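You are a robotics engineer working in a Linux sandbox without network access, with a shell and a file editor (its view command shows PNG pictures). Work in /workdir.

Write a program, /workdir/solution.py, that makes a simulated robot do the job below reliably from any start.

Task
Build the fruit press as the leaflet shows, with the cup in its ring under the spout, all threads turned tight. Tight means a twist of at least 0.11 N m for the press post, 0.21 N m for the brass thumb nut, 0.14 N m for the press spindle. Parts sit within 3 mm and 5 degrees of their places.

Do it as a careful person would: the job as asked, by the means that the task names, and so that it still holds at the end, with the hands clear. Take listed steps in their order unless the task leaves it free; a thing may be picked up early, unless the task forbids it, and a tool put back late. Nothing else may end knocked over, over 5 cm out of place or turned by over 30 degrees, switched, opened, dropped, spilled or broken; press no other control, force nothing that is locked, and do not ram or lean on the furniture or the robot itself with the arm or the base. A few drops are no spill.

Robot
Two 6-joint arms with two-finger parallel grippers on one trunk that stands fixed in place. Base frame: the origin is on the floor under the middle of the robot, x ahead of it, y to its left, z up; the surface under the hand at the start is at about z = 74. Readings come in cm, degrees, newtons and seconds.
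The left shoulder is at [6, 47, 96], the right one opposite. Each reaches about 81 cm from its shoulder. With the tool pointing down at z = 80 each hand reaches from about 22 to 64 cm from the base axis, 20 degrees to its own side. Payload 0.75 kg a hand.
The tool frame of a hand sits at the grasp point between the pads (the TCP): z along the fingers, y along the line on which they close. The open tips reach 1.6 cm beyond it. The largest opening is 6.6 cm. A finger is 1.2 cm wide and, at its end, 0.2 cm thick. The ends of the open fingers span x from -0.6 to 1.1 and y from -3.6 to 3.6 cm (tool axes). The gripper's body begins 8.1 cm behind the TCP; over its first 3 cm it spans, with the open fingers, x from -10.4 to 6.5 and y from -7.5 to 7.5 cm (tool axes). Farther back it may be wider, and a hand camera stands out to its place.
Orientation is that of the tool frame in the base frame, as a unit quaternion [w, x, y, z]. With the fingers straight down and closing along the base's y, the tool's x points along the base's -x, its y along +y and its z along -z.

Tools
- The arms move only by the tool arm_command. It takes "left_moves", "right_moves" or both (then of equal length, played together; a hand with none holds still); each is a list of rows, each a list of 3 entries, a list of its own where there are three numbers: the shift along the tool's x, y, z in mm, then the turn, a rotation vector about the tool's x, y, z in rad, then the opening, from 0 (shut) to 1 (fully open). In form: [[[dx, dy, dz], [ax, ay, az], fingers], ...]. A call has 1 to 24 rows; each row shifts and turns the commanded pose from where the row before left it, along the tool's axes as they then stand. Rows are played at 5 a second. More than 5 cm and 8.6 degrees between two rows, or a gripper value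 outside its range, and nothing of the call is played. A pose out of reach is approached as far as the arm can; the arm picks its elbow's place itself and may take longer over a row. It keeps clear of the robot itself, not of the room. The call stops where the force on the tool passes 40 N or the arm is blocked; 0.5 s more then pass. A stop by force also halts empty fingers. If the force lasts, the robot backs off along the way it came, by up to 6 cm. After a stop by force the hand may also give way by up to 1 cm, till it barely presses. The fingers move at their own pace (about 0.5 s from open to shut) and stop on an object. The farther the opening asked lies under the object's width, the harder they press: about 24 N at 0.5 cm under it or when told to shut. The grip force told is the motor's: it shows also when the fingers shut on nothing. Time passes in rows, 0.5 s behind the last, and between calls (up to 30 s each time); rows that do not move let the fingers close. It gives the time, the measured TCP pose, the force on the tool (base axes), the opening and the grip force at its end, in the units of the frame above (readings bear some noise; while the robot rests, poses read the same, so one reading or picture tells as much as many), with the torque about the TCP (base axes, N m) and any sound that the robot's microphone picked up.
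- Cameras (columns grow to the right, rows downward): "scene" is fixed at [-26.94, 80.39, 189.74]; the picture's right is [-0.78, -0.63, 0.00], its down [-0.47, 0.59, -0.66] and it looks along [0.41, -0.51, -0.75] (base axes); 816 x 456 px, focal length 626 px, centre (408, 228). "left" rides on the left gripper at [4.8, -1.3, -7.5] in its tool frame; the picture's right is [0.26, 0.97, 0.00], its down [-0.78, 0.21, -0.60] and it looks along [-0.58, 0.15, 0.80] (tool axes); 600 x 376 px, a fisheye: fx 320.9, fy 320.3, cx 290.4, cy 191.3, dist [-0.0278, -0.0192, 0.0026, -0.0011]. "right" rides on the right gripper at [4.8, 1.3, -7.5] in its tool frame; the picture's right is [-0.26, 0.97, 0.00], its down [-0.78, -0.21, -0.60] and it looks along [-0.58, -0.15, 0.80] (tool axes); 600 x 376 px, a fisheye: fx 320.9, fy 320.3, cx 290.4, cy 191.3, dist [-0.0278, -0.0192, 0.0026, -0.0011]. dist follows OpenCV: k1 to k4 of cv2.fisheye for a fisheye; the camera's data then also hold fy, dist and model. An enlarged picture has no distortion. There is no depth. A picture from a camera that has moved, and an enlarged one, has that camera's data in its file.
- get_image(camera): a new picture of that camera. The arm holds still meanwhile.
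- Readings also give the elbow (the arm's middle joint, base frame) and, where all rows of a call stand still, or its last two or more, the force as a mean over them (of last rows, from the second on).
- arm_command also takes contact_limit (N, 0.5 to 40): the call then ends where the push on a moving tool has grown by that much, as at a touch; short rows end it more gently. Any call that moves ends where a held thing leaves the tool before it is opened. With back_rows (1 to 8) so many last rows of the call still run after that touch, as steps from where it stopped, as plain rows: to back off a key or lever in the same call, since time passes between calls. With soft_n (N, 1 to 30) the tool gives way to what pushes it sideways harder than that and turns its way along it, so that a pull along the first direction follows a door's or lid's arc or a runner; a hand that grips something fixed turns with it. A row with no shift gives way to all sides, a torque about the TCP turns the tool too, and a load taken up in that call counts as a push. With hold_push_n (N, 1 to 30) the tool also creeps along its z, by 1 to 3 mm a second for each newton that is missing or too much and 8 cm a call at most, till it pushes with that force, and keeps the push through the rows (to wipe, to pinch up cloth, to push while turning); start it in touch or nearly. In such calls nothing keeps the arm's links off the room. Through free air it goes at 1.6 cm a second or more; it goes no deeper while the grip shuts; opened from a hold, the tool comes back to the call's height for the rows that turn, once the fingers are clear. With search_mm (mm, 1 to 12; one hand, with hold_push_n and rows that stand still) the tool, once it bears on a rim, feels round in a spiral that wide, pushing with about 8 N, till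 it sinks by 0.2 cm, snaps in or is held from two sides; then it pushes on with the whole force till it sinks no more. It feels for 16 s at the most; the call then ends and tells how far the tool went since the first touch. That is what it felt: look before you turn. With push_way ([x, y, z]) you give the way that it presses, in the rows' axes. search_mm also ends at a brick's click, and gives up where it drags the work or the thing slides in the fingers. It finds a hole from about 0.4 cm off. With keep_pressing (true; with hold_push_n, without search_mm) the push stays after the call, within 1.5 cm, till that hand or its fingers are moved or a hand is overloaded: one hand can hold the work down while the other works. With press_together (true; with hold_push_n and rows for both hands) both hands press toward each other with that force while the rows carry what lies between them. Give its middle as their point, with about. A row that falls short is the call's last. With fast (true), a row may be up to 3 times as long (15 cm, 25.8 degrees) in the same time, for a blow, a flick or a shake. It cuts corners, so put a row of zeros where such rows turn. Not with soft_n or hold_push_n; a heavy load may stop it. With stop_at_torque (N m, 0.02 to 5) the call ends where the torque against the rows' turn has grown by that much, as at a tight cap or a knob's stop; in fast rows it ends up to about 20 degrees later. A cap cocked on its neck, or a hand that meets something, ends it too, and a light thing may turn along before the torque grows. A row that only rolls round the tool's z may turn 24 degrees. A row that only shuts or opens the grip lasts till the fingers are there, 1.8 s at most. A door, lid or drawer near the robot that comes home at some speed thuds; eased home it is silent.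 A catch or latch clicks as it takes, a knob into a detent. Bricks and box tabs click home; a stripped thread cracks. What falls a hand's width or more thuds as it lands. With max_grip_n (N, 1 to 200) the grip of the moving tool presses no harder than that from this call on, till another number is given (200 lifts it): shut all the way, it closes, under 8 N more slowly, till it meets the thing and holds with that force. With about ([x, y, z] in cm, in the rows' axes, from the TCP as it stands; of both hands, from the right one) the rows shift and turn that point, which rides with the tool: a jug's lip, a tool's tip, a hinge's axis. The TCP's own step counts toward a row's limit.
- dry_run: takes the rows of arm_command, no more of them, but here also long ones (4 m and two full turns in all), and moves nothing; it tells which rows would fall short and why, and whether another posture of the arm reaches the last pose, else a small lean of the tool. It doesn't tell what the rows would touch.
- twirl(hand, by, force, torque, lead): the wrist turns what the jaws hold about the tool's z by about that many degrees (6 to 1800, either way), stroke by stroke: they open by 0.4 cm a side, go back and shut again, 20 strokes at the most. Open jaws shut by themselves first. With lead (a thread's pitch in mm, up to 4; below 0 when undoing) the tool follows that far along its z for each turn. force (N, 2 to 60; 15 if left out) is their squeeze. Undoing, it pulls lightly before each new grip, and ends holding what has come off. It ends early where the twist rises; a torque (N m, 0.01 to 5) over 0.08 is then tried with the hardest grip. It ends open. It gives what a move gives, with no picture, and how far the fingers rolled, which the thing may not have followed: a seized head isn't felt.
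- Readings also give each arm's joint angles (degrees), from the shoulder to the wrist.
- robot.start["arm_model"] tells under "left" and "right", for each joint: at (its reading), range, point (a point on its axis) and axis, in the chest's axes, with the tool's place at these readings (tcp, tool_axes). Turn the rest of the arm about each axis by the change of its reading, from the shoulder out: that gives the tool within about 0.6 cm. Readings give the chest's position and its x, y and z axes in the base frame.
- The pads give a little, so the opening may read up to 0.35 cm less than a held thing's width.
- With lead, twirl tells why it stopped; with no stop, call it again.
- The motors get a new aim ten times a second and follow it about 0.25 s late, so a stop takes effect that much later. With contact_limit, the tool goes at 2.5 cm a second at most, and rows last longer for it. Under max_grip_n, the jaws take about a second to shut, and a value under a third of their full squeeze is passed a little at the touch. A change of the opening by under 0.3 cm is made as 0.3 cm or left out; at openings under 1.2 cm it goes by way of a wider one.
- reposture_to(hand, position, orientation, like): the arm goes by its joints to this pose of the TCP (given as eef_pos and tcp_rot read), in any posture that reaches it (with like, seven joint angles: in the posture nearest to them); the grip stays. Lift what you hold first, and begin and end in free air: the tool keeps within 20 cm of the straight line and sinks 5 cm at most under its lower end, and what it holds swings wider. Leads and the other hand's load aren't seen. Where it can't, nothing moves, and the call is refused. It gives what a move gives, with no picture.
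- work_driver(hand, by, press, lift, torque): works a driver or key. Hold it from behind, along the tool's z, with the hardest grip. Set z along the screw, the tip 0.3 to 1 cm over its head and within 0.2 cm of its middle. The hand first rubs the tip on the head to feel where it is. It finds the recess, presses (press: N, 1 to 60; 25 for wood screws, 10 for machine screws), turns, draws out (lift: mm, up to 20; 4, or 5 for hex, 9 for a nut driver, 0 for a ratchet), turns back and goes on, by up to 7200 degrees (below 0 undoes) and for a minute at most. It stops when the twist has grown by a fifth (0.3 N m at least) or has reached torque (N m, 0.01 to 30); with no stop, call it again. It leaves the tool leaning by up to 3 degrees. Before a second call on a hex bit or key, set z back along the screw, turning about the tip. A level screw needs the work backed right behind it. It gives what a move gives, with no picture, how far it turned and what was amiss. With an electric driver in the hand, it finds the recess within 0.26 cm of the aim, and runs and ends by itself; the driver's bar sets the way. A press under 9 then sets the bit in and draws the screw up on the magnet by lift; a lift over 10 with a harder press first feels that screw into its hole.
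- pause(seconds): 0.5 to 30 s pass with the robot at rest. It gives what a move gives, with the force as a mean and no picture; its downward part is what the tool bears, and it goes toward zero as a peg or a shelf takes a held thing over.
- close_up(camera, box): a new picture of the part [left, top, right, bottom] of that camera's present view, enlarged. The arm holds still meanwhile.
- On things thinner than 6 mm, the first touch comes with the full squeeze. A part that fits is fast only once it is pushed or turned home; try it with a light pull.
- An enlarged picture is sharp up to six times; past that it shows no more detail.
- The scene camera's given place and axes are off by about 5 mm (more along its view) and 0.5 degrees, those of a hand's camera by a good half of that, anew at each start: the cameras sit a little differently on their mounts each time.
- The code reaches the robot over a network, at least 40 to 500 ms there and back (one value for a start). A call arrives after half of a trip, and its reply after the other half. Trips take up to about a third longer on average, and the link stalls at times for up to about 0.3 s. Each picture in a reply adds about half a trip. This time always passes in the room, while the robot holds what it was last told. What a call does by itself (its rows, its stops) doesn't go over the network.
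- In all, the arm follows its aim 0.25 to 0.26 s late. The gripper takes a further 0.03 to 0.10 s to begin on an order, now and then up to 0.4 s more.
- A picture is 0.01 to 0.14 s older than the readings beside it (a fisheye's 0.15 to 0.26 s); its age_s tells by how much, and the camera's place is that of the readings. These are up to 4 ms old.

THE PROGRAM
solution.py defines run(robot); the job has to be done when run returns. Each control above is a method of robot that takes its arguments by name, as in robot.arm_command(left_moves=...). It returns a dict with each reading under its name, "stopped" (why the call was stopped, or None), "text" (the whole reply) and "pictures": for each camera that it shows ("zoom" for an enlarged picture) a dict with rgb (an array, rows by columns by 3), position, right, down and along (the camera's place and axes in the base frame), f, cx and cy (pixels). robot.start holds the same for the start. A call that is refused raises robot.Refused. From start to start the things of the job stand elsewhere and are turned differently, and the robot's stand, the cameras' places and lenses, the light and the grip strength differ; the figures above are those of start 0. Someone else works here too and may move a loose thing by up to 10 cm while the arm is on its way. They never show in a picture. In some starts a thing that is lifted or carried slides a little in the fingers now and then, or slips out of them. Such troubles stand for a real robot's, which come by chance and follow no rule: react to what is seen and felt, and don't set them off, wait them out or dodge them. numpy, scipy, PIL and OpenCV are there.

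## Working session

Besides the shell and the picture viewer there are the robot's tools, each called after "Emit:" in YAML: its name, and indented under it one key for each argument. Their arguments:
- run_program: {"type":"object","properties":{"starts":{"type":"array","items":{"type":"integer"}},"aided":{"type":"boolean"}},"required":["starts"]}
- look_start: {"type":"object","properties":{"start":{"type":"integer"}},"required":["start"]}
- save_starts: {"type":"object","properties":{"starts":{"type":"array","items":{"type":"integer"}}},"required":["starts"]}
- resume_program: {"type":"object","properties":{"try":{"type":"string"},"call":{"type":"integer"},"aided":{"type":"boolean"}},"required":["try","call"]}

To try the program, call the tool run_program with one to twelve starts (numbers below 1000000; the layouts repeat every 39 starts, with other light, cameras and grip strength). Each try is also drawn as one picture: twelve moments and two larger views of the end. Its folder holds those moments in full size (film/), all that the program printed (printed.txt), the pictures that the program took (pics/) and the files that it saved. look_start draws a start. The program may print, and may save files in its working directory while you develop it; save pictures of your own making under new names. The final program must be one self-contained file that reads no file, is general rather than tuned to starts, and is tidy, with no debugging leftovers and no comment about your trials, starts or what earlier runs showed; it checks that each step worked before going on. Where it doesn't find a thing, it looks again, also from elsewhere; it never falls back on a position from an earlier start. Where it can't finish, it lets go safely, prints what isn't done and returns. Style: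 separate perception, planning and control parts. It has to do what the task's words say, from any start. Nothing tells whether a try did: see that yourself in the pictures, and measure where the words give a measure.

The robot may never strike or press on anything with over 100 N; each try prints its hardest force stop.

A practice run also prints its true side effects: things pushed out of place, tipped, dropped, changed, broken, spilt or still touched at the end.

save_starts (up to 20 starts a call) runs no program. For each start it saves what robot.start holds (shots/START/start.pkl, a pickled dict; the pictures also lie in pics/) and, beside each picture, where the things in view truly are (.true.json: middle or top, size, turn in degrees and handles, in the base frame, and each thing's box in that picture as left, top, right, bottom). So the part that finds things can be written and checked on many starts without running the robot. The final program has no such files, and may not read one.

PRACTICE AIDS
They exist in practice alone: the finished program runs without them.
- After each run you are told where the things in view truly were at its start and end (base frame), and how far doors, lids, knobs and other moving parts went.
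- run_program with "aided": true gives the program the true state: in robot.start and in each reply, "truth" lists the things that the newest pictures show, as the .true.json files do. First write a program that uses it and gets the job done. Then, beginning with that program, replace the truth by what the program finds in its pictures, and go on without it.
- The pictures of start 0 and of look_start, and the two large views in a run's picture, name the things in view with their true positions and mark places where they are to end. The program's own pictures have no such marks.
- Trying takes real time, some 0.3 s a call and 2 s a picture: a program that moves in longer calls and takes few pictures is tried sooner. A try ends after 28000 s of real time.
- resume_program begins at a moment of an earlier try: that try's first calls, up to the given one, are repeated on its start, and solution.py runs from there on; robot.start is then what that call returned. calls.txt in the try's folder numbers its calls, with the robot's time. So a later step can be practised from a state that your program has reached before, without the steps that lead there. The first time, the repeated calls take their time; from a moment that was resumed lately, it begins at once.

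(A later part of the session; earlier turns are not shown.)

```bash
cd /workdir && cat src/d_vision.py
```

```text
# ======================================================================================================================
# Perception: from pictures to poses
# ======================================================================================================================

Fit = namedtuple("Fit", "pose information support seen")


class Picture:
    """A pinhole picture, the pose of its camera, and what is known to stand in the way."""

    def __init__(self, data):
        self.rgb = data["rgb"]
        self.stated = pose(data["position"], squared_up(np.stack([data["right"], data["down"], data["along"]], 1)))
        self.camera = self.stated
        self.focal, self.centre = data["f"], np.array([data["cx"], data["cy"]]) - 0.5
        self.size = np.array(self.rgb.shape[1::-1])
        self.covered = np.zeros(self.rgb.shape[:2], np.uint8)
        self.hiders = []
        self.light = cv2.GaussianBlur((self.rgb / np.float32(128)) ** np.float32(2.2), (0, 0), 0.8)

    def pixels(self, points):
        """Where points that are given in the camera's frame lie in the picture."""
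        return points[..., :2] / points[..., 2:].clip(0.3) * self.focal + self.centre

    def cover(self, corners, margin):
        """Marks the hull of some points, given in the camera's frame, as hiding what lies behind it."""
        hull = cv2.convexHull(self.pixels(corners).clip(-2e4, 2e4).astype(np.int32))
        cv2.fillConvexPoly(self.covered, hull, 1)
        cv2.polylines(self.covered, [hull], True, 1, 2 * max(1, round(margin)))

    def shows(self, frame, points, solids=()):
        """Which points of a part with this pose and these solids can be seen."""
        local = moved(inv(self.camera) @ frame, points)
        pixels = self.pixels(local)
        shown = (local[:, 2] > 1) & (pixels > 4).all(1) & (pixels < self.size - 5).all(1)
        shown[shown] = self.covered[pixels[shown, 1].astype(int), pixels[shown, 0].astype(int)] == 0
        obstacles = placed(frame, solids) + self.hiders
        if obstacles and shown.any():
            shown[shown] = ~Solids(obstacles).hide(self.camera[:3, 3], moved(frame, points[shown]))
        return shown

    def colours(self):
        """How well each pixel passes for each colour that the parts have, from 0 to 255."""
        rgb = cv2.GaussianBlur(self.rgb, (0, 0), 1.0).astype(np.float32) + 4
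        ratios = np.log(rgb[..., :2] / rgb[..., 1:])
        grey = (np.abs(ratios).max(2) < 0.2) & (rgb[..., 1] > 70) & (self.covered == 0)
        bench = np.median(rgb[grey], 0) if grey.sum() > 500 else np.full(3, 130.0)
        red, green, blue = np.moveaxis(np.log(rgb / bench), 2, 0)

        def above(value, low, high):
            return ((value - low) / (high - low)).clip(0, 1).astype(np.float32)

        warm, reddish = above(red - blue, 0.2, 0.4), above(red - 3 * green + 2 * blue, 0.1, 0.4)
        bright = above(np.maximum(red, green), -0.65, -0.4)
        shares = {"red": warm * reddish, "wood": warm * (1 - reddish), "plain": 1 - warm, "light": bright,
                  "dark": (1 - warm) * (1 - bright), "paper": above(red - blue, 0.04, 0.1) * above(blue, -0.6, -0.4)}
        return {name: (255 * share).astype(np.uint8) for name, share in shares.items()}

    def edges_across(self, pixels, normals, signs, reach):
        """For each pixel the offset along its normal to the likeliest edge within reach, and that edge's contrast."""
        steps = np.arange(-reach - 1, reach + 1.01, 0.5)
        profile = 0
        for aside in (-1.5, 0, 1.5):
            at = (pixels + aside * normals[:, ::-1] * [1, -1])[:, None] + normals[:, None] * steps[:, None]
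            profile = profile + cv2.remap(self.light, at.astype(np.float32), None, cv2.INTER_LINEAR,
                                          borderMode=cv2.BORDER_REPLICATE) / 3
        slope, steps = profile[:, 2:] - profile[:, :-2], steps[1:-1]
        strength = np.where(signs[:, None] * slope[..., 0] < 0, 0, norm(slope, axis=2))
        contrast = strength / np.sqrt(profile[:, 1:-1].mean(2) + 0.02) * 64
        peak = np.zeros(strength.shape, bool)
        peak[:, 1:-1] = (strength[:, 1:-1] >= strength[:, 2:]) & (strength[:, 1:-1] >= strength[:, :-2])
        merit = peak * np.sqrt(contrast) * np.exp(-0.8 * (steps / reach) ** 2)
        best, rows = merit.argmax(1).clip(1, len(steps) - 2), np.arange(len(pixels))
        before, at, after = (strength[rows, best + k] for k in (-1, 0, 1))
        offsets = steps[best] + (0.25 * (before - after) / np.minimum(before - 2 * at + after, -1e-6)).clip(-0.5, 0.5)
        return offsets, contrast[rows, best] * peak[rows, best]


def match_edges(picture, shape, frame, reach):
    """How far the picture's edges lie from those of the posed shape, how that changes with a twist, and weights."""
    view = inv(picture.camera) @ frame
    points, ways, signs = shape.outline(inv(view)[:3, 3])
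    shown = picture.shows(frame, points, shape.solids)
    if not shown.any():
        return np.zeros(0), np.zeros((0, 6)), np.zeros(0)
    points, local = points[shown], moved(view, points[shown])
    pixels = picture.pixels(local)
    along = picture.pixels(local + 0.01 * ways[shown] @ view[:3, :3].T) - pixels
    normals = along[:, ::-1] * [1, -1] / (norm(along, axis=1, keepdims=True) + 1e-12)
    offsets, contrast = picture.edges_across(pixels, normals, signs[shown], reach)
    pull = np.c_[normals, -(normals * local[:, :2]).sum(1) / local[:, 2]] * picture.focal / local[:, 2:] @ view[:3, :3]
    return offsets, np.c_[pull, np.cross(points, pull)], ((contrast - 2) / 6).clip(0, 1)


def fit_shape(pictures, shape, guess, doubt, reach=0.4):
    """Moves a shape from a guessed pose, whose twist has the covariance doubt, till its edges lie on the pictures'.

    The guess may be off by about reach, in cm."""
    scale = max(picture.focal / norm(picture.camera[:3, 3] - guess[:3, 3]) for picture in pictures)
    frame, prior, pixels = guess, inv(doubt), max(3.0, reach * scale)
    for pixels in [*np.geomspace(pixels, 2.5, 2 + int(2.2 * math.log(pixels / 2.5))), 2.0]:
        offsets, rates, weights = map(np.concatenate, zip(*(match_edges(p, shape, frame, pixels) for p in pictures)))
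        twist, known = np.zeros(6), to_twist(inv(guess) @ frame)
        for width in (0.7, 0.45, 0.3):
            trust = weights / (1 + ((offsets - rates @ twist) / (width * pixels)) ** 2) ** 2 / (0.45 * pixels) ** 2
            information = rates.T @ (rates * trust[:, None])
            twist = np.linalg.solve(information + prior, rates.T @ (trust * offsets) - prior @ known)
        frame = frame @ from_twist(twist)
    agreeing = np.sqrt(weights) * np.exp(-0.5 * ((offsets - rates @ twist) / 0.8) ** 2)
    return Fit(frame, information, agreeing.sum() / max(1, len(offsets)), len(offsets))


def colour_support(pictures, shape, frame):
    """The share of a posed shape's visible spots that have their colour."""
    points, shares = np.array([point for _, point in shape.spots]), []
    for picture in pictures:
        pixels = picture.pixels(moved(inv(picture.camera) @ frame, points)).round().astype(int)
        shares += [picture.colours[colour][y, x] / 255 for (colour, _), (x, y), shown
                   in zip(shape.spots, pixels, picture.shows(frame, points)) if shown]
    return np.mean(shares) if shares else 0.0


def likely_places(picture, shape, area, yaws=None, level=TABLE, cell=0.3, count=4):
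    """Poses at which an upright shape may stand in the area (middle, half sizes), judged by key edges and colours.

    The picture is laid flat at each height that matters, so that moving the shape only shifts its pattern."""
    keys = shape.edges[shape.edges[:, 7] > 0]
    keys = keys[np.linspace(0, len(keys) - 1, min(len(keys), 110)).astype(int)]
    spots = np.array([point for _, point in shape.spots])
    border = int(norm(np.vstack([keys[:, :2], spots[:, :2]]), axis=1).max() / cell) + 2
    middle, half = np.asarray(area[0][:2]), (np.ones(2) * area[1] / cell).astype(int)
    x, y = np.meshgrid(*(middle[i] + cell * np.arange(-half[i] - border, half[i] + border + 1) for i in (0, 1)))
    soft = cv2.GaussianBlur(picture.rgb, (0, 0), max(0.5, 0.45 * cell * picture.focal / norm(picture.camera[:3, 3] - [*middle, level])))
    layers = {}

    def layer(z):
        if z not in layers:
            at = picture.pixels(moved(inv(picture.camera), np.stack([x, y, 0 * x + level + z], -1))).astype(np.float32)
            hidden = cv2.dilate(cv2.remap(picture.covered, at, None, cv2.INTER_NEAREST, borderValue=1), np.ones((3, 3)))
            flat = cv2.remap(soft, at, None, cv2.INTER_LINEAR).astype(np.float32)
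            slopes = cv2.Sobel(flat, -1, 1, 0) / 8, cv2.Sobel(flat, -1, 0, 1) / 8
            across = [np.abs(slopes[1] * math.cos(a) - slopes[0] * math.sin(a)).max(2) for a in np.arange(8) * np.pi / 8]
            maps = {k: cv2.GaussianBlur((across[k] - across[k - 4]) / (across[k] + across[k - 4] + 4), (0, 0), 0.6)
                    for k in range(8)}
            maps.update({name: cv2.remap(picture.colours[name], at, None, cv2.INTER_LINEAR) / np.float32(255) - 0.7
                         for name in {name for name, _ in shape.spots}})
            layers[z] = {name: np.where(hidden, np.float32(0), values) for name, values in maps.items()}
        return layers[z]

    yaws = (np.arange(0, shape.period, 4.0) if shape.period else [0.0]) if yaws is None else yaws
    scores = np.zeros((len(yaws), 2 * half[1] + 1, 2 * half[0] + 1), np.float32)
    for score, yaw in zip(scores, yaws):
        ways = np.round((np.degrees(np.arctan2(keys[:, 4], keys[:, 3])) + yaw) / 22.5).astype(int) % 8
        for points, names in ((keys[:, :3], ways), (spots, [name for name, _ in shape.spots])):
            total = np.zeros_like(score)
            for (u, v), z, name in zip(np.round(moved(turn("z", yaw), points)[:, :2] / cell).astype(int) + border,
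                                       np.round(points[:, 2] * 2) / 2, names):
                total += layer(z)[name][v:v + score.shape[0], u:u + score.shape[1]]
            score += total / len(points)
    best, turned, places = scores.max(0), scores.argmax(0), []
    for _ in range(count):
        v, u = np.unravel_index(best.argmax(), best.shape)
        if best[v, u] > 0:
            places.append((best[v, u], standing(*(middle + cell * ([u, v] - half)), level, yaws[turned[v, u]])))
        cv2.circle(best, (int(u), int(v)), int(1.5 / cell), -1.0, -1)
    return places


def fisheye_slopes(lens, pixels):
    """The directions, as slopes against the camera's axis, in which pixels of a hand's camera look."""
    plain = (pixels - [lens["cx"], lens["cy"]]) / [lens["f"], lens["fy"]]
    bent = angle = norm(plain, axis=-1, keepdims=True) + 1e-9
    for _ in range(6):
        angle = bent / np.polyval([*lens["dist"][::-1], 1], angle ** 2)
    return plain / bent * np.tan(angle)


class Zoom:
    """Chooses the box of a hand's camera whose enlargement, the square round its corners, holds a given field."""

    def __init__(self, lens):
        height, width = lens["rgb"].shape[:2]
        columns = [span for span in itertools.combinations(range(0, width + 1, 20), 2) if span[1] - span[0] >= 80]
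        rows = [span for span in itertools.combinations(range(0, height + 1, 25), 2) if span[1] - span[0] >= 50]
        self.boxes = np.array([(left, top, right, bottom) for left, right in columns for top, bottom in rows])
        slopes = fisheye_slopes(lens, self.boxes[:, [[0, 1], [2, 1], [0, 3], [2, 3]]])
        self.middles, self.halves = (slopes.min(1) + slopes.max(1)) / 2, np.ptp(slopes, axis=1).max(1) / 2

    def box_for(self, points, margin):
        slopes = (points[:, :2] / points[:, 2:].clip(0.3)).clip(-2, 2)
        needed = np.maximum(self.middles - slopes.min(0), slopes.max(0) - self.middles).max(1) + margin
        return self.boxes[(self.halves + 8 * (needed - self.halves).clip(0)).argmin()].tolist()


Sighting = namedtuple("Sighting", "hand joints press whitening")


class Calibration:
    """Where the press stands, and by how much the joints and cameras of both hands are off their readings.

    All of it is solved together from the poses in which the hands' cameras have seen the press."""

    DOUBT = np.r_[12, 12, 0.05, 4, np.tile([2.5] * 6 + [0.4] * 3 + [0.006] * 3, 2)]
    SLACK = spread(0.03, 0.07)

    def __init__(self, mounts):
        self.mounts, self.sightings = mounts, []
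        self.expected = np.r_[48, 5, TABLE, np.zeros(25)]
        self.values, self.covariance = self.expected.copy(), np.diag(self.DOUBT ** 2)

    @staticmethod
    def _of(hand, values):
        return values[4:16] if hand == "left" else values[16:]

    @property
    def press(self):
        return standing(*self.values[:4])

    def expect(self, place, within):
        self.values[:2] = self.expected[:2] = place
        self.covariance[[0, 1], [0, 1]] = within ** 2

    def offsets(self, hand):
        return self._of(hand, self.values)[:6]

    def mount(self, hand):
        return self.mounts[hand] @ from_twist(self._of(hand, self.values)[6:])

    def _press_seen(self, values, hand, joints):
        own = self._of(hand, values)
        return inv(tool_of(hand, joints + own[:6]) @ self.mounts[hand] @ from_twist(own[6:])) @ standing(*values[:4])

    def _rates(self, errors):
        """Errors at the present values, and how they change with each value."""
        at = errors(self.values)
        return at, np.stack([(errors(self.values + step) - at) / step.sum() for step in np.diag(1e-4 * self.DOUBT)], -1)

    def doubt(self, hand, joints):
        """The covariance of the press's pose, as a hand's camera will see it at these joint readings."""
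        back = inv(self._press_seen(self.values, hand, joints))
        _, rates = self._rates(lambda values: to_twist(back @ self._press_seen(values, hand, joints)))
        return rates @ self.covariance @ rates.T + adjoint(back) @ self.SLACK @ adjoint(back).T

    def add(self, hand, joints, seen, information):
        carry = adjoint(inv(seen))
        noise = inv(information + inv(spread(10, 30))) + carry @ self.SLACK @ carry.T
        self.sightings.append(Sighting(hand, joints, seen, np.linalg.cholesky(inv(noise)).T))
        groups = [(hand, *(np.array([s[k] for s in self.sightings if s.hand == hand]) for k in (1, 2, 3)))
                  for hand in sorted({s.hand for s in self.sightings})]

        def errors(values):
            return np.concatenate([np.einsum("nij,nj->ni", whitening, to_twist(inv(press) @ self._press_seen(values, hand, q)))
                                   for hand, q, press, whitening in groups])

        for softness in (np.inf, 8.0, 4.0):
            at, rates = self._rates(errors)
            trust = 1 / (1 + (at ** 2).sum(1) / softness ** 2)
            self.covariance = inv(np.einsum("n,nij,nik->jk", trust, rates, rates) + np.diag(self.DOUBT ** -2.0))
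            self.values -= self.covariance @ (np.einsum("n,nij,ni->j", trust, rates, at)
                                              + (self.values - self.expected) / self.DOUBT ** 2)
```

```bash
cd /workdir && cat src/e_scene.py src/f_planning.py
```

```text
# ======================================================================================================================
# Perception: what is where
# ======================================================================================================================

class Part:
    """A thing of the job: its pose on the bench or in the press, or else its pose in the tool that holds it."""

    def __init__(self, name, shape):
        self.name, self.shape = name, shape
        self.pose = self.in_tool = self.rack = self.seat = None
        self.built = False

    @property
    def solids(self):
        return [] if self.pose is None else placed(self.pose, self.shape.solids)


class World:
    """All that is known about the bench."""

    def __init__(self, calibration):
        self.calibration = calibration
        self.stave_rack, self.post_rack = Part("stave rack", STAVE_RACK), Part("post rack", POST_RACK)
        self.staves = self._racked("stave", STAVE, self.stave_rack, STAVE_SEATS)
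        self.posts = self._racked("post", POST, self.post_rack, POST_SEATS)
        self.nuts = self._racked("nut", NUT, self.post_rack, NUT_SEATS)
        self.hoop, self.ram, self.yoke = Part("hoop", HOOP), Part("ram", RAM), Part("yoke", YOKE)
        self.spindle, self.cup, self.leaflet = Part("spindle", SPINDLE), Part("cup", CUP), Part("leaflet", LEAFLET)
        self.loose = [self.stave_rack, self.post_rack, self.hoop, self.ram, self.yoke, self.cup, self.leaflet, self.spindle]
        self.parts = self.loose + self.staves + self.posts + self.nuts
        self.surveyed = False

    @staticmethod
    def _racked(name, shape, rack, seats):
        parts = [Part(f"{name} {k + 1}", shape) for k in range(len(seats))]
        for part, seat in zip(parts, seats):
            part.rack, part.seat = rack, seat
        return parts

    @property
    def press(self):
        return self.calibration.press

    def contents(self, rack):
        return [part for part in self.parts if part.rack is rack]

    def shape_of(self, part):
        """A part's shape with whatever stands in it."""
        return part.shape.joined([(inner.shape, inner.seat) for inner in self.contents(part)])

    def put(self, part, frame):
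        part.pose = frame
        for inner in self.contents(part):
            inner.pose = None if frame is None else frame @ inner.seat

    def part_solids(self, without=()):
        return [solid for part in self.parts if part not in without for solid in part.solids]

    def obstacles(self, without=()):
        """Everything that an arm has to keep off; before the survey that is all the room the parts might fill."""
        x, y = self.press[:2, 3]
        solids = room_solids(self.press) + placed(self.press, BASE.solids) + self.part_solids(without)
        if not self.surveyed:
            solids.append(block((0, 200), both(200), (0, TABLE + 17)))
        if self.leaflet.pose is None:
            solids.append(block((x + 17, 200), (y - 60, y + 5), (0, TABLE + 27)))
        return solids


Finding = namedtuple("Finding", "pose support")
UPRIGHT = spread([0.6, 0.6, 0.12], [0.3, 0.3, 3])


def footprint(picture, bench):
    """The middle and half sizes of the piece of the bench (lowest and highest corner) that a picture shows."""
    cells = np.stack([*grid(*(np.arange(bench[0][i], bench[1][i] + 1, 2.0) for i in (0, 1))), ], 1)
    cells = cells[picture.shows(np.eye(4), np.c_[cells, np.full(len(cells), TABLE + 2)])]
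    return ((cells.min(0) + cells.max(0)) / 2, np.ptp(cells, axis=0) / 2 + 3) if len(cells) > 20 else None


def find_shape(pictures, shape, bench, levels=(TABLE,), doubt=UPRIGHT, yaws=None, hints=()):
    """The pose on a piece of the bench at which a shape agrees best with some pictures, or None."""
    leads = []
    for picture in pictures:
        area = footprint(picture, bench)
        for level in levels if area else ():
            leads += likely_places(picture, shape, area, yaws, level, count=2)
    tried, findings = [], []
    for guess in [*hints, *(lead[1] for lead in sorted(leads, key=lambda lead: -lead[0]))]:
        if len(tried) < 5 and all(norm(guess[:3, 3] - other[:3, 3]) > 0.8 for other in tried):
            tried.append(guess)
            fit = fit_shape(pictures, shape, guess, doubt, 0.5)
            if fit.seen >= 25:
                findings.append(Finding(fit.pose, fit.support * min(1, 0.15 + colour_support(pictures, shape, fit.pose))))
    return max(findings, key=lambda finding: finding.support, default=None)


class Eyes:
    """Takes pictures with the hands' cameras and keeps the calibration and the world up to date with them."""

    def __init__(self, robot, world, arms):
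        self.robot, self.world, self.arms, self.calibration = robot, world, arms, world.calibration
        self.zoom = Zoom(robot.start["pictures"]["left"])

    def _aim(self, picture, hand, without=()):
        """Gives a picture its camera's true pose and all that may hide something from it, but for some parts."""
        picture.camera = tool_of(hand, picture.read + self.calibration.offsets(hand)) @ self.calibration.mount(hand)
        picture.hiders = picture.robot_solids + room_solids(self.world.press)[1:2] + self.world.part_solids(without)
        if BASE not in without:
            picture.hiders += placed(self.world.press, BASE.solids)
        return picture

    def photograph(self, hand, points, margin=0.04, without=()):
        """An enlarged picture that holds some points."""
        arm, mount = self.arms[hand], self.calibration.mount(hand)
        box = self.zoom.box_for(moved(inv(arm.tool @ mount), points), margin)
        picture = Picture(self.robot.close_up(camera=hand, box=box)["pictures"]["zoom"])
        picture.hand, picture.read = hand, arm.read
        for sign in (1, -1):
            picture.cover(moved(inv(mount), finger_corners(arm.width, sign, (1.7, -4.4, -5.6))), 0.012 * picture.focal)
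        picture.robot_solids = [solid for other in self.arms.values() if other is not arm
                                for solid in arm_solids(other.hand, other.joints)]
        picture.robot_solids += [solid for other in self.arms.values() if other.load and other.load not in without
                                 for solid in placed(other.tool @ other.load.in_tool, other.load.shape.solids)]
        return self._aim(picture, hand, without)

    def overview(self, reply):
        """Finds the press roughly in the picture of the scene camera. Tells whether that worked."""
        picture = Picture(reply["pictures"]["scene"])
        for arm in self.arms.values():
            for solid in arm_solids(arm.hand, arm.joints):
                picture.cover(moved(inv(picture.camera), corners_of(solid)), 1)
        found = find_shape([picture], BASE, ((25, -25), (72, 35)), doubt=spread([1, 1, 0.3], [0.4, 0.4, 3]),
                           yaws=np.arange(-20, 21, 4.0))
        if found and found.support > 0.55:
            self.calibration.expect(found.pose[:2, 3], 2.0)
        return bool(found and found.support > 0.55)

    def sight_press(self, hand):
        """Looks at the press and calibrates with it. Gives its pose as this hand sees it from here, or None."""
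        calibration, arm = self.calibration, self.arms[hand]
        doubt = calibration.doubt(hand, arm.read)
        off = math.sqrt(np.trace(doubt[:3, :3])) + 10 * math.sqrt(np.trace(doubt[3:, 3:]))
        corners = [corners_of(solid) for solid in BASE.solids if off > 0.3 or solid[0][2, 3] > 2]
        picture = self.photograph(hand, moved(calibration.press, np.vstack(corners)), 0.02 + min(0.3, off / 50), [BASE])
        guesses = [calibration.press]
        if off > 0.5:
            area, yaws = (calibration.press[:3, 3], min(30, 2 + 2 * off)), yaw_of(calibration.press) + np.arange(-9, 10, 3.0)
            leads = [lead for lift in ((-3, -1.5, 0, 1.5, 3) if off > 1.5 else (0,))
                     for lead in likely_places(picture, BASE, area, yaws, TABLE + lift, 0.4, 2)]
            guesses += [lead[1] for lead in sorted(leads, key=lambda lead: -lead[0])[:3]]
        fit = max((fit_shape([picture], BASE, guess, doubt, min(0.7, 0.1 + off)) for guess in guesses),
                  key=lambda fit: fit.support * (fit.seen >= 60))
        note("press", hand, off=off, support=fit.support, seen=fit.seen, err=to_twist(inv(calibration.press) @ fit.pose) * [1, 1, 1, 57, 57, 57], show=(picture, BASE, fit.pose), quiet=off < 0.3 and fit.support > 0.7)
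        if fit.seen < 60 or fit.support < (0.72 if off > 0.5 else 0.55):
            return None
        seen = inv(picture.camera) @ fit.pose
        calibration.add(hand, arm.read, seen, fit.information)
        return arm.tool @ calibration.mount(hand) @ seen

    def scan(self, hand):
        """A wide picture of what lies beyond the fingers."""
        return self.photograph(hand, moved(self.arms[hand].tool @ self.calibration.mount(hand), [(-0.65, -1.1, 1), (0.65, 0.2, 1)]), 0)

    def search(self, part, pictures, near=None):
        """Looks for a loose part in some pictures: all over the bench, or near a place. Tells whether it was found."""
        world, middle = self.world, self.world.press[:2, 3]
        bench = (middle - [23, 63], middle + [40, 63]) if near is None else (near[:2] - 14, near[:2] + 14)
        for picture in pictures:
            self._aim(picture, picture.hand, [part, *world.contents(part)])
        if part is world.spindle:
            found = self._spindle(pictures, bench)
        else:
            yaws = np.arange(-40, 41, 2.0) if part is world.leaflet else None
            found = find_shape(pictures, world.shape_of(part), bench, yaws=yaws)
        note("search", part.name, support=found and found.support, at=found and found.pose[:3, 3], yaw=found and yaw_of(found.pose), lean=found and lean_of(found.pose))
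        if found and found.support > 0.5:
            world.put(part, found.pose)
        return bool(found and found.support > 0.5)

    def _spindle(self, pictures, bench):
        """The spindle stands in the post rack or lies about."""
        findings = []
        if self.world.post_rack.pose is not None:
            upright = self.world.post_rack.pose @ SPINDLE_SEAT
            findings += [fit_shape(pictures, SPINDLE, upright @ turn("z", yaw), spread(0.15, [2, 2, 10]), 0.5)
                         for yaw in range(0, 180, 15)]
        lying = find_shape(pictures, LYING_SPINDLE, bench, (TABLE, TABLE + BOARD_TOP), spread([0.6, 0.6, 0.5], [10, 6, 4]))
        findings = [Finding(fit.pose, fit.support) for fit in findings if fit.seen >= 25]
        findings += [Finding(lying.pose @ LYING, lying.support)] if lying else []
        return max(findings, key=lambda finding: finding.support, default=None)


# ======================================================================================================================
# Planning: free paths, viewpoints and grasps
# ======================================================================================================================

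class Stuck(Exception):
    """A step cannot be done the way it was tried."""


def balls_in(solids):
    """Balls that roughly fill some solids."""
    balls = []
    for middle, half, bore in solids:
        if bore > 0 or (bore == 0 and half[0] > 1.5 * half[2]):
            radius = max(0.45, min(half[2], (half[0] - bore) / 2))
            rim = half[0] - min(radius, (half[0] - bore) / 2)
            spots = [(*at, z) for at in polygon(rim, 14) * np.cos(np.pi / 14) for z in {*both(max(0, half[2] - radius))}]
        else:
            radius = half.min()
            spots = itertools.product(*(np.linspace(*both(h - radius), math.ceil(min(12, h / radius - 0.1))) for h in half))
        balls += [(*moved(middle, spot), radius) for spot in spots]
    return np.array(balls).reshape(-1, 4)


class Space:
    """The room that one arm has among some solids, with a given opening and perhaps a load (solids in the tool's frame)."""

    def __init__(self, hand, solids, opening=FULL_OPENING, load=()):
        self.hand, self.solids = hand, Solids(solids)
        self.groups = [finger_balls(opening), body_balls(hand) + [0, 0, 0, 0.2]] + ([balls_in(load)] if load else [])

    def clearance(self, joints, enough=3.0):
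        """How far the arm keeps from everything in each posture; far below zero where it cannot take the posture."""
        result = np.full(len(joints), -9.0)
        able = joint_room(joints) > -3
        if able.any():
            elbow, wrist, tool = arm_frames(self.hand, joints[able])
            links = np.concatenate([moved(frame, np.outer(np.linspace(*ends, 6), UP))
                                    for frame, ends in ((elbow, (-20, 0)), (wrist, (-25, -3)))], 1)
            sets = [(moved(tool, balls[:, :3]), balls[:, 3]) for balls in self.groups] + [(links, 4.0)]
            result[able] = np.min([self.solids.clearance(*balls, enough) for balls in sets], 0)
        return result

    def route(self, start, goal, margin=2.5):
        """A joint path that keeps the margin, or near its ends as much of it as the ends have."""
        ends = np.array([start, goal])
        places, rooms = tool_of(self.hand, ends)[:, :3, 3], self.clearance(ends, margin)

        def free(path):
            away = norm(tool_of(self.hand, path)[:, None, :3, 3] - places, axis=2)
            needed = np.minimum((rooms - 0.15 * np.abs(rooms) - 0.1 + 0.15 * away).min(1), margin - 0.1)
            return self.clearance(path, margin) >= needed

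        def leg(first, second):
            return np.linspace(first, second, 2 + int(np.abs((second - first) * [1, 1, 1, 0.4, 0.4, 0.25]).max() / 1.2))

        if free(leg(start, goal)).all():
            return leg(start, goal)
        random = np.random.default_rng(0)
        lifted = [joints_for(self.hand, shift(z=rise) @ tool @ shift(z=-back))
                  for tool in tool_of(self.hand, ends) for rise, back in ((4, 0), (9, 0), (0, 5), (7, 5), (15, 8))]
        blends = [start + (goal - start) * share for share in (0, 0.3, 0.7, 1)]
        raised = [q + [0, -back, -up, 0, 0, 0] for q in blends for back, up in ((12, -5), (25, -8), (40, -15), (15, 15))]
        loose = start + (goal - start) * random.random((40, 1)) + random.normal([0, -25, 5, 0, 0, 0], 18, (40, 6))
        nodes = np.vstack([lifted, raised, loose])
        nodes = nodes[joint_room(nodes) > 0]
        nodes = np.vstack([ends, nodes[free(nodes)]])
        lengths = norm((nodes[:, None] - nodes) * [1, 1, 0.8, 0.3, 0.4, 0.3], axis=2) + 6
        checked = {}
        while len(checked) < 250:
            order = shortest_way(lengths)
            if not order:
                break
            for pair in zip(order, order[1:]):
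                if pair not in checked:
                    checked[pair] = free(leg(*nodes[list(pair)])).all()
                if not checked[pair]:
                    lengths[pair] = lengths[pair[::-1]] = np.inf
                    break
            else:
                return np.vstack([leg(nodes[i], nodes[j]) for i, j in zip(order, order[1:])])
        raise Stuck(f"no free way for the {self.hand} arm")


def shortest_way(lengths):
    """The nodes on the shortest way from node 0 to node 1."""
    costs, before = lengths[0].copy(), np.zeros(len(lengths), int)
    for _ in range(5):
        through = costs[:, None] + lengths
        before = np.where(through.min(0) < costs, through.argmin(0), before)
        costs = np.minimum(costs, through.min(0))
    order = [1] if np.isfinite(costs[1]) else []
    while order and order[0] != 0:
        order.insert(0, int(before[order[0]]))
    return order


def bearing_from(hand, place):
    return math.degrees(math.atan2(*(place[:2] - shoulder_of(hand)[:2])[::-1]))


def viewpoints(space, mount, target, distances, margin=3.0):
    """Postures in which the hand's camera has a point in clear view beyond the fingers, and their distances."""
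    swing, tilt, roll, distance = grid(np.arange(-75, 76, 25), np.arange(0, 61, 12), np.arange(-150, 151, 30), distances)
    tools = pointing((0, 0, 0), bearing_from(space.hand, target) + swing, tilt, roll)
    sight = np.array([-0.1, 0.05 * SIDES[space.hand], 1.0])
    tools[:, :3, 3] = target - np.einsum("nij,nj->ni", tools[:, :3, :3], mount[:3, 3] + np.outer(distance, sight))
    joints = joints_for(space.hand, tools)
    able = np.flatnonzero(joint_room(joints) > 3)
    able = able[space.clearance(joints[able], margin) >= margin]
    return joints[able], distance[able]


def way_up(hand, joints, height):
    """A joint path that takes the fingers straight up, swinging them out only as far as the arm's reach asks."""
    tool, path = tool_of(hand, joints), [joints]
    bearing, tilt = bearing_from(hand, tool[:3, 3]), 0
    for z in np.arange(tool[2, 3] + 1, height + 1):
        for tilt in np.arange(tilt, 90, 1.0):
            swung = turn("z", bearing) @ turn("y", -tilt) @ turn("z", -bearing) @ tool
            posture = joints_for(hand, pose((*tool[:2, 3], z), swung[:3, :3]))
            if posture[2] > 35 and posture[4] < 118:
                path.append(posture)
                break


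def parking(hand):
    return joints_for(hand, pointing(shoulder_of(hand) + [24, -6 * SIDES[hand], 22], -14 * SIDES[hand], 10))
```

```bash
cd /workdir && cat src/g_control.py src/h_job.py dev/harness.py dev/lib.py dev/e8.py dev/use.sh; cat runs/013_start23/notes.txt | head -60
```

```text
# ======================================================================================================================
# Control
# ======================================================================================================================

def tool_reading(reply, hand):
    w, *axis = reply[hand + "_tcp_rot"]
    return from_twist([*reply[hand + "_eef_pos"], *(np.array(axis) / norm(axis) * 2 * math.atan2(norm(axis), w))])


def joint_reading(reply, hand):
    """The joint readings, sharpened with the finer reading of the tool's pose."""
    joints = np.delete(reply[hand + "_joint angles"], 2).astype(float)
    weights = np.array([1 / 0.01] * 3 + [1 / 0.002] * 3)
    rates = jacobian(hand, joints) * weights[:, None]
    error = to_twist(inv(tool_of(hand, joints)) @ tool_reading(reply, hand)) * weights
    return joints + np.linalg.solve(rates.T @ rates + np.eye(6) / 0.1 ** 2, rates.T @ error)


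def usual_trail(hand, joints):
    """By how much the joints trail their commands when falling (first row) and rising, through weight and friction."""
    out = norm((arm_frames(hand, joints)[1][:3, 3] - shoulder_of(hand))[:2])
    return [0, -0.022 * out, -0.52, 0, -0.17, 0] + np.outer([-1, 1], [0.14, 0.2 + 0.012 * out, 0.42, 0.2, 0.23, 0.18])


class Arm:
    """Moves one arm along paths of true joint angles.

    Friction makes each joint trail its command, so the command leads it by what it has trailed in that direction."""

    JUMP = np.array([0.13, 0.2, 0.25, 0.45, 0.33, 0.4])

    def __init__(self, robot, hand, calibration):
        self.robot, self.hand, self.calibration = robot, hand, calibration
        self.extra_trail, self.rising = np.zeros((2, 6)), np.zeros(6, int)
        self.opening, self.load, self.in_step = FULL_OPENING, None, False
        self._take(robot.start)
        self.sent = tool_reading(robot.start, hand)

    def _take(self, reply):
        self.read = joint_reading(reply, self.hand)
        self.width, self.stopped = reply[self.hand + "_gripper_width"], reply.get("stopped")
        self.force, self.torque = (np.array(reply[self.hand + key]) for key in ("_wrist_force", "_ft_torque"))

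    @property
    def joints(self):
        return self.read + self.calibration.offsets(self.hand)

    @property
    def tool(self):
        return tool_of(self.hand, self.joints)

    def _trail(self, read):
        return usual_trail(self.hand, read) + self.extra_trail

    def get_in_step(self):
        """Rows are steps from the robot's commanded pose, which is only known after it was given in full."""
        tool = tool_of(self.hand, self.read)
        self._take(self.robot.reposture_to(hand=self.hand, position=tool[:3, 3].tolist(), orientation=quaternion_of(tool),
                                           like=np.insert(self.read, 2, 0).tolist()))
        self.sent, self.in_step = tool, True

    def _play(self, commands, openings=None, **options):
        """Sends commanded joint angles as rows."""
        tools = tool_of(self.hand, commands)
        openings = np.full(len(tools), self.opening) if openings is None else openings
        steps = to_twist(inv(np.concatenate([self.sent[None], tools[:-1]])) @ tools)
        rows = [[(10 * step[:3]).tolist(), step[3:].tolist(), float(np.clip(opening / FULL_OPENING, 0, 1))]
                for step, opening in zip(steps, openings)]
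        reply = self.robot.arm_command(**{self.hand + "_moves": rows}, **options)
        self._take(reply)
        self.sent = tool_reading(reply, self.hand) if self.stopped else tools[-1]
        self.in_step = self.in_step and not self.stopped

    @property
    def _command(self):
        command = joints_for(self.hand, self.sent)
        return self.read if np.isnan(command).any() else self.read + wrapped(command - self.read)

    def _commands(self, postures):
        """The commands that bring the joints to each posture in turn."""
        commands, reached = [self._command], self.read.copy()
        for goal in postures - self.calibration.offsets(self.hand):
            going = np.abs(goal - reached) > 0.15 * self.JUMP
            self.rising[going], reached[going] = (goal > reached)[going], goal[going]
            commands.append(np.where(going, reached + self._trail(reached)[self.rising, range(6)], commands[-1]))
        return np.array(commands[1:])

    def _learn(self, before):
        """Takes note of how far the joints trail after a move through free air."""
        surprise = self._command - self.read - self._trail(self.read)[self.rising, range(6)]
        slid = (2 * self.rising - 1) * (self.read - before) > 0.8 * self.JUMP
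        self.extra_trail[self.rising, range(6)] += 0.3 * surprise.clip(-1, 1) * slid

    def follow(self, path, pace=1.0, free=True, **options):
        """Runs along a joint path, starting and ending gently. Tells whether it got to the end."""
        far, turned = gap_between(*(tool_of(self.hand, part) for part in (path[:-1], path[1:])))
        run = np.r_[0, np.cumsum(np.max([far / 3.2, turned / 6.2, np.abs(np.diff(path, axis=0)).max(1) / 9], 0))] / pace
        legs = max(1, math.ceil(run[-1] / 19))
        ramp = np.ones(1)
        while ramp.sum() < run[-1] / legs:
            ramp = np.minimum(1, 0.3 * np.minimum(np.arange(len(ramp) + 1), np.arange(len(ramp), -1, -1)) + 0.3)
        for leg in range(legs):
            marks = (leg + np.cumsum(ramp) / ramp.sum()) * run[-1] / legs
            before = self.read
            self._play(self._commands(np.stack([np.interp(marks, run, angles) for angles in path.T], 1)), **options)
            if self.stopped:
                return False
            if free and self.in_step:
                self._learn(before)
        return True

    def trace(self, tools, pace=0.4, free=True, **options):
        """Takes the tool through a series of poses."""
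        path = np.vstack([self.joints, joints_for(self.hand, tools)])
        if not joint_room(path[1:]).min() > -4:
            raise Stuck(f"out of the {self.hand} arm's reach")
        return self.follow(path, pace, free, **options)

    def line(self, goal, pace=0.4, free=True, **options):
        far, turned = gap_between(self.tool, goal)
        return self.trace(between(self.tool, goal, np.linspace(0, 1, 2 + int(far + turned / 3))[1:]), pace, free, **options)

    def settle(self, goal, points, within=0.05, tries=6):
        """Corrects the tool till points that ride with it are where the goal puts them. Tells how far off they stay.

        A sticking joint cannot creep, so as few joints as will do back off a little and slide in anew."""
        weights = np.array([1, 1, 0.3]) / math.sqrt(len(points))

        def errors(joints):
            tool = tool_of(self.hand, joints)
            return np.r_[((moved(goal, points) - moved(tool, points)) * weights).ravel(), 2 * to_twist(inv(tool) @ goal)[3:]]

        for attempt in range(tries + 1):
            error = errors(self.joints)
            if attempt == tries or norm(error) < within:
                note("settle", tries=attempt, off=norm(error), quiet=attempt < tries)
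                return norm(error)
            rates = np.stack([(error - errors(self.joints + step)) / 0.01 for step in 0.01 * np.eye(6)], 1)
            scatter, options = 0.22 * self.JUMP * norm(rates, axis=0), []
            for chosen in itertools.product((0, 1), repeat=6):
                step = np.linalg.solve((rates * chosen).T @ (rates * chosen) + 2e-5 * np.eye(6), (rates * chosen).T @ error)
                options.append((norm(error - rates @ step) ** 2 + norm(scatter * chosen) ** 2, step))
            step = min(options[1:], key=lambda option: option[0])[1]
            sign, trail = 2 * self.rising - 1, self._trail(self.read)
            command = self._command + step
            back = command - sign * (step != 0) * (trail[1] - trail[0] + 1.6 * self.JUMP)
            self._play(np.array([back, back, command]))

    def open_to(self, opening, **options):
        self.opening = opening
        self._play(self._command[None], **options)


# ======================================================================================================================
# The job
# ======================================================================================================================

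class Job:
    def __init__(self, robot):
        start = robot.start
        self.robot = robot
        self.calibration = Calibration({hand: inv(tool_reading(start, hand)) @ Picture(start["pictures"][hand]).stated for hand in SIDES})
        self.arms = {hand: Arm(robot, hand, self.calibration) for hand in SIDES}
        self.world = World(self.calibration)
        self.eyes = Eyes(robot, self.world, self.arms)

    def other(self, arm):
        return self.arms["left" if arm.hand == "right" else "right"]

    def space(self, arm, opening=None, without=()):
        """The room that an arm has as things stand."""
        other, load = self.other(arm), arm.load and placed(arm.load.in_tool, arm.load.shape.solids)
        solids = self.world.obstacles(without) + arm_solids(other.hand, other.joints)
        return Space(arm.hand, solids, max(arm.width, arm.opening) if opening is None else opening, load)

    def go(self, arm, joints, margin=2.5):
        """Takes an arm to a posture on a free way."""
        if not arm.follow(self.space(arm).route(arm.joints, joints, margin), 0.8 if arm.load else 1.0):
            raise Stuck(f"the {arm.hand} arm was stopped on its way")

    def park(self, arm):
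        if np.abs(arm.joints - parking(arm.hand)).max() > 5:
            self.go(arm, parking(arm.hand))
        if not arm.in_step:
            arm.get_in_step()

    def wake(self):
        """Brings both hands over the bench; one that starts by the wall or beyond it first climbs clear of it."""
        self.eyes.overview(self.robot.start)
        for arm in self.arms.values():
            aside = arm.tool[1, 3] - self.world.press[1, 3]
            if aside > 45:
                if aside < 72 and arm.tool[2, 3] < WALL_TOP - 2:
                    arm.follow(np.linspace(arm.joints, arm.joints + [20, 0, 0, 0, 0, 0], 9), 0.5)
                arm.follow(way_up(arm.hand, arm.joints, WALL_TOP + 9), 0.5)
                arm.follow(np.linspace(arm.joints, np.where([1, 0, 0, 0, 0, 1], parking(arm.hand), arm.joints), 30))
            arm.follow(np.linspace(arm.joints, parking(arm.hand), 30))
            arm.get_in_step()

    def calibrate(self, arm):
        """Looks at the press from postures that differ as much as they can."""
        hand, calibration = arm.hand, self.calibration
        for attempt in range(14):
            known = np.array([s.joints for s in calibration.sightings if s.hand == hand]).reshape(-1, 6)
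            if len(known) >= 7:
                return
            margin = 5.0 if len(known) < 2 else 3.0
            postures, far = viewpoints(self.space(arm), calibration.mount(hand), moved(calibration.press, (-2, 0, 5)), (26, 32, 40), margin)
            novelty = norm((postures[:, None] - np.vstack([known, arm.joints])) * [2, 1.5, 1, 0.7, 1, 0.5], axis=2).min(1)
            downward = -tool_of(hand, postures)[:, 2, 2]
            merit = np.minimum(novelty, 40 if len(known) < 2 else 200) - far - 0.12 * np.abs(postures - arm.joints).max(1)
            self.go(arm, postures[(merit + 100 * downward * (len(known) < 2)).argmax()], margin)
            self.eyes.sight_press(hand)
        raise Stuck(f"the {hand} camera does not find the press")

    def look_at(self, arm, target, distances, avoid=()):
        """Moves a camera to look down at a point, if it can from a place that differs from those to avoid."""
        mount = self.calibration.mount(arm.hand)
        postures, far = viewpoints(self.space(arm), mount, target, distances)
        if len(postures):
            tools = tool_of(arm.hand, postures)
            merit = -150 * tools[:, 2, 2] - far - 0.15 * np.abs(postures - arm.joints).max(1)
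            for place in avoid:
                merit -= 6 * (15 - norm((tools @ mount)[:, :3, 3] - place, axis=1)).clip(0)
            self.go(arm, postures[merit.argmax()])
        return len(postures) > 0

    def survey(self):
        """Calibrates both arms and finds all parts."""
        pictures = []
        for arm in self.arms.values():
            self.calibrate(arm)
            for x, y in ((-12, 10), (14, 12), (14, 38), (-8, 46), (-6, 28)):
                if self.look_at(arm, moved(self.world.press, (x, y * SIDES[arm.hand], 2)), (40, 46)):
                    pictures.append(self.eyes.scan(arm.hand))
            self.park(arm)
        for part in self.world.loose:
            self.eyes.search(part, pictures)
        self.world.surveyed = True
        self.pictures = pictures


"""dev: logging proxy. exec'd after the src modules."""
import pickle,time,os,glob,json
class Logged:
    def __init__(s,robot,base=0):
        s.__dict__.update(_r=robot,calls=[],start=robot.start,Refused=robot.Refused,base=base,t=robot.start.get('t',0),last=robot.start)
    def __getattr__(s,name):
        if name.startswith('_'): raise AttributeError(name)
        f=getattr(s._r,name)
        def call(**kw):
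            r=f(**kw); e={k:v for k,v in r.items() if k!='pictures'}
            e['pictures']={c:{**p,'rgb':cv2.imencode('.png',p['rgb'],[cv2.IMWRITE_PNG_COMPRESSION,1])[1]} for c,p in (r.get('pictures') or {}).items()}
            s.calls.append(name); s.t=r.get('t',s.t); s.last=r
            with open('calls.pkl','ab') as o: pickle.dump((name,kw,e),o)
            if r.get('stopped'): print('   STOP',s.n,r['stopped'])
            if r.get('sound'): print('   SOUND',s.n,r['sound'])
            return r
        return call
    @property
    def n(s): return s.base+len(s.calls)
def read_calls(folder):
    out=[]
    with open(folder+'/calls.pkl','rb') as f:
        while True:
            try: out.append(pickle.load(f))
            except EOFError: return out
def unpack(e): return {**e,'pictures':{c:{**p,'rgb':cv2.imdecode(p['rgb'],1)} for c,p in e['pictures'].items()}}
NOTE={'robot':None,'k':0,'save':True,'all':False}
def note(*words,show=None,quiet=False,**values):
    r=NOTE['robot']; f=lambda v:('%.2f'%v if isinstance(v,float) else str(v.round(2) if isinstance(v,np.ndarray) else v))
    line=f"[{r.n if r else ''}] "+' '.join(map(str,words))+' '+' '.join(k+'='+f(v) for k,v in values.items())
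    if show is not None and NOTE['save']:
        NOTE['k']+=1; os.makedirs('show',exist_ok=True); pic=show[0]; im=pic.rgb.copy()
        for shape,frame in zip(show[1::2],show[2::2]):
            P=shape.outline(moved(inv(frame),pic.camera[:3,3]))[0]; P=P[pic.shows(frame,P,shape.solids)]
            for u in pic.pixels(moved(inv(pic.camera)@frame,P)): cv2.circle(im,tuple(np.round(u*16).astype(int).tolist()),14,(0,255,255),-1,cv2.LINE_AA,4)
        cv2.drawContours(im,cv2.findContours(pic.covered,cv2.RETR_EXTERNAL,cv2.CHAIN_APPROX_SIMPLE)[0],-1,(255,0,255),1)
        cv2.imwrite('show/%04d_%s.jpg'%(r.n if r else NOTE['k'],'_'.join(map(str,words)).replace(' ','')),im[...,::-1],[cv2.IMWRITE_JPEG_QUALITY,88])
    if NOTE['save']:
        with open('notes.txt','a') as o: o.write(line+'\n')
    if NOTE['all']: print(line)
def save_state(job,name):
    r=job.robot
    class P(pickle.Pickler):
        def persistent_id(s,o):
            if o is r: return 'robot'
            if isinstance(o,Zoom): return 'zoom'
            for k,v in globals().items():
                if isinstance(v,Shape) and v is o: return k
        def reducer_override(s,o):
            if type(o).__name__ in ('Job','Arm','World','Eyes','Part','Calibration'): return (dict,(),None,None,iter({**o.__dict__,'__cls':type(o).__name__}.items()))
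            if isinstance(o,Picture): return (type(None),())
            if isinstance(o,tuple) and hasattr(o,'_fields'): return (dict,([('__nt',type(o).__name__),('v',list(o))],))
            return NotImplemented
    os.makedirs('state',exist_ok=True)
    with open(f'state/{r.n}_{name}.pkl','wb') as f: P(f).dump(job)
def load_state(path,robot):
    class U(pickle.Unpickler):
        def persistent_load(s,k): return robot if k=='robot' else Zoom(pickle.load(open('/workdir/shots/0/start.pkl','rb'))['pictures']['left']) if k=='zoom' else globals()[k]
    memo={}
    def fix(o):
        if id(o) in memo: return memo[id(o)]
        if isinstance(o,dict) and '__cls' in o:
            n=memo[id(o)]=object.__new__(globals()[o['__cls']]); n.__dict__.update({k:fix(v) for k,v in o.items() if k!='__cls'}); return n
        if isinstance(o,dict) and '__nt' in o: return globals()[o['__nt']](*map(fix,o['v']))
        if isinstance(o,dict): n=memo[id(o)]={}; n.update({k:fix(v) for k,v in o.items()}); return n
        if isinstance(o,list): n=memo[id(o)]=[]; n.extend(map(fix,o)); return n
        return o
    root=U(open(path,'rb')).load(); return fix(root)
"""dev: loads the src modules into one namespace, plus drawing helpers"""
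import glob,sys,pickle,json,time
sys.path.insert(0,'/workdir/tools')
for _f in sorted(glob.glob('/workdir/src/*.py')): exec(compile(open(_f).read(),_f,'exec'))
from mont import mont
np.set_printoptions(suppress=True,linewidth=200,precision=2)
def load(s): return pickle.load(open(f'/workdir/shots/{s}/start.pkl','rb'))
def truth(s,cam='scene'): return json.load(open(glob.glob(f'/workdir/shots/{s}/pics/*{cam}.true.json')[0]))
def draw(pic,items,s=1.0,colour=(0,255,255),crop=None):
    im=cv2.resize(pic.rgb,None,fx=s,fy=s,interpolation=cv2.INTER_CUBIC); allu=[]
    for shape,frame in items:
        P=shape.outline(moved(inv(frame),pic.camera[:3,3]))[0]; P=P[pic.shows(frame,P,shape.solids)]
        for u in (pic.pixels(moved(inv(pic.camera)@frame,P))+0.5)*s-0.5:
            cv2.circle(im,tuple(np.round(u*16).astype(int)),12,colour,-1,cv2.LINE_AA,4); allu.append(u)
    cs,_=cv2.findContours(cv2.resize(pic.covered,None,fx=s,fy=s),cv2.RETR_EXTERNAL,cv2.CHAIN_APPROX_SIMPLE); cv2.drawContours(im,cs,-1,(255,0,255),1)
    if crop and allu:
        c=np.mean([np.min(allu,0),np.max(allu,0)],0); im=cv2.getRectSubPix(im,(crop,crop),tuple(map(float,np.round(c)+.5*(1-crop%2))))
    return im
exec(open('/workdir/dev/harness.py').read())
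def run(robot):
    robot=NOTE['robot']=Logged(robot); job=Job(robot); job.wake(); job.survey(); save_state(job,'survey'); W=job.world
    LOG=[]
    for hand,parts in (('left',[W.ram,W.cup]),('right',[W.hoop,W.yoke,W.post_rack,W.spindle])):
        a=job.arms[hand]
        for p in parts:
            if p.pose is None: continue
            sh=W.shape_of(p); pts=moved(p.pose,np.vstack([corners_of(s) for s in sh.solids])); c=(pts.min(0)+pts.max(0))/2; size=norm(np.ptp(pts,axis=0))
            Q,D=viewpoints(job.space(a),job.calibration.mount(hand),c,[max(15,size*.9),max(20,size*1.1)],2.5); E=(tool_of(hand,Q)@job.calibration.mount(hand))[:,:3,3]; ch=[int(E[:,2].argmax())]
            while len(ch)<5: ch.append(int((norm(E[:,None]-E[ch],axis=2).min(1)-0.02*np.abs(Q-Q[ch[-1]]).max(1)).argmax()))
            for k in ch:
                job.go(a,Q[k]); pic=job.eyes.photograph(hand,pts,0.03); LOG.append(dict(name=p.name,pose=p.pose,camera=pic.camera,covered=pic.covered,hiders=W.part_solids([p,*W.contents(p)]),data=robot.last['pictures']['zoom']))
        job.park(a)
    pickle.dump(LOG,open('parts.pkl','wb')); print('t',robot.t,'cpu',time.process_time())
#!/bin/bash
# dev solution.py = src + harness + given experiment files
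cd /workdir; cat src/*.py dev/harness.py "$@" > solution.py; echo "np.set_printoptions(suppress=True,linewidth=200,precision=2)" >> solution.py; python -c "import ast;ast.parse(open('/workdir/solution.py').read())"
[6] press left off=7.49 support=0.46 seen=680 err=[ 1.56  0.68  0.46  0.72 -1.22 -5.15]
[8] press left off=7.35 support=0.80 seen=688 err=[ 1.66  1.16  0.18  3.66 -3.67 -2.21]
[10] press left off=0.78 support=0.85 seen=684 err=[-0.07  0.25 -0.12  0.48 -0.61 -0.73]
[12] press left off=0.85 support=0.56 seen=652 err=[ 1.05 -0.12  0.45 -0.55 -0.03 -1.04]
[15] press left off=0.85 support=0.27 seen=672 err=[ 1.92 -1.47  0.22 -0.7  -0.22 -2.86]
[18] press left off=0.85 support=0.52 seen=651 err=[ 0.75 -0.7   0.37 -0.83  0.16 -2.98]
[21] press left off=0.85 support=0.23 seen=664 err=[ 1.88 -1.55  0.28 -0.77 -0.16 -3.02]
[24] press left off=0.85 support=0.52 seen=651 err=[ 0.74 -0.65  0.32 -0.74  0.07 -2.95]
[27] press left off=0.85 support=0.24 seen=666 err=[ 2.06 -1.9   0.06 -0.6  -0.18 -3.02]
[30] press left off=0.85 support=0.54 seen=651 err=[ 0.7  -0.57  0.31 -0.62 -0.02 -2.91]
[33] press left off=0.85 support=0.27 seen=673 err=[ 1.87 -1.46  0.23 -0.71 -0.22 -2.88]
[36] press left off=0.85 support=0.51 seen=651 err=[ 0.73 -0.69  0.35 -0.71  0.06 -3.23]
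[39] press left off=0.85 support=0.27 seen=672 err=[ 1.88 -1.46  0.22 -0.7  -0.22 -2.82]
[42] press left off=0.85 support=0.53 seen=651 err=[ 0.65 -0.59  0.33 -0.71  0.02 -2.94]
```

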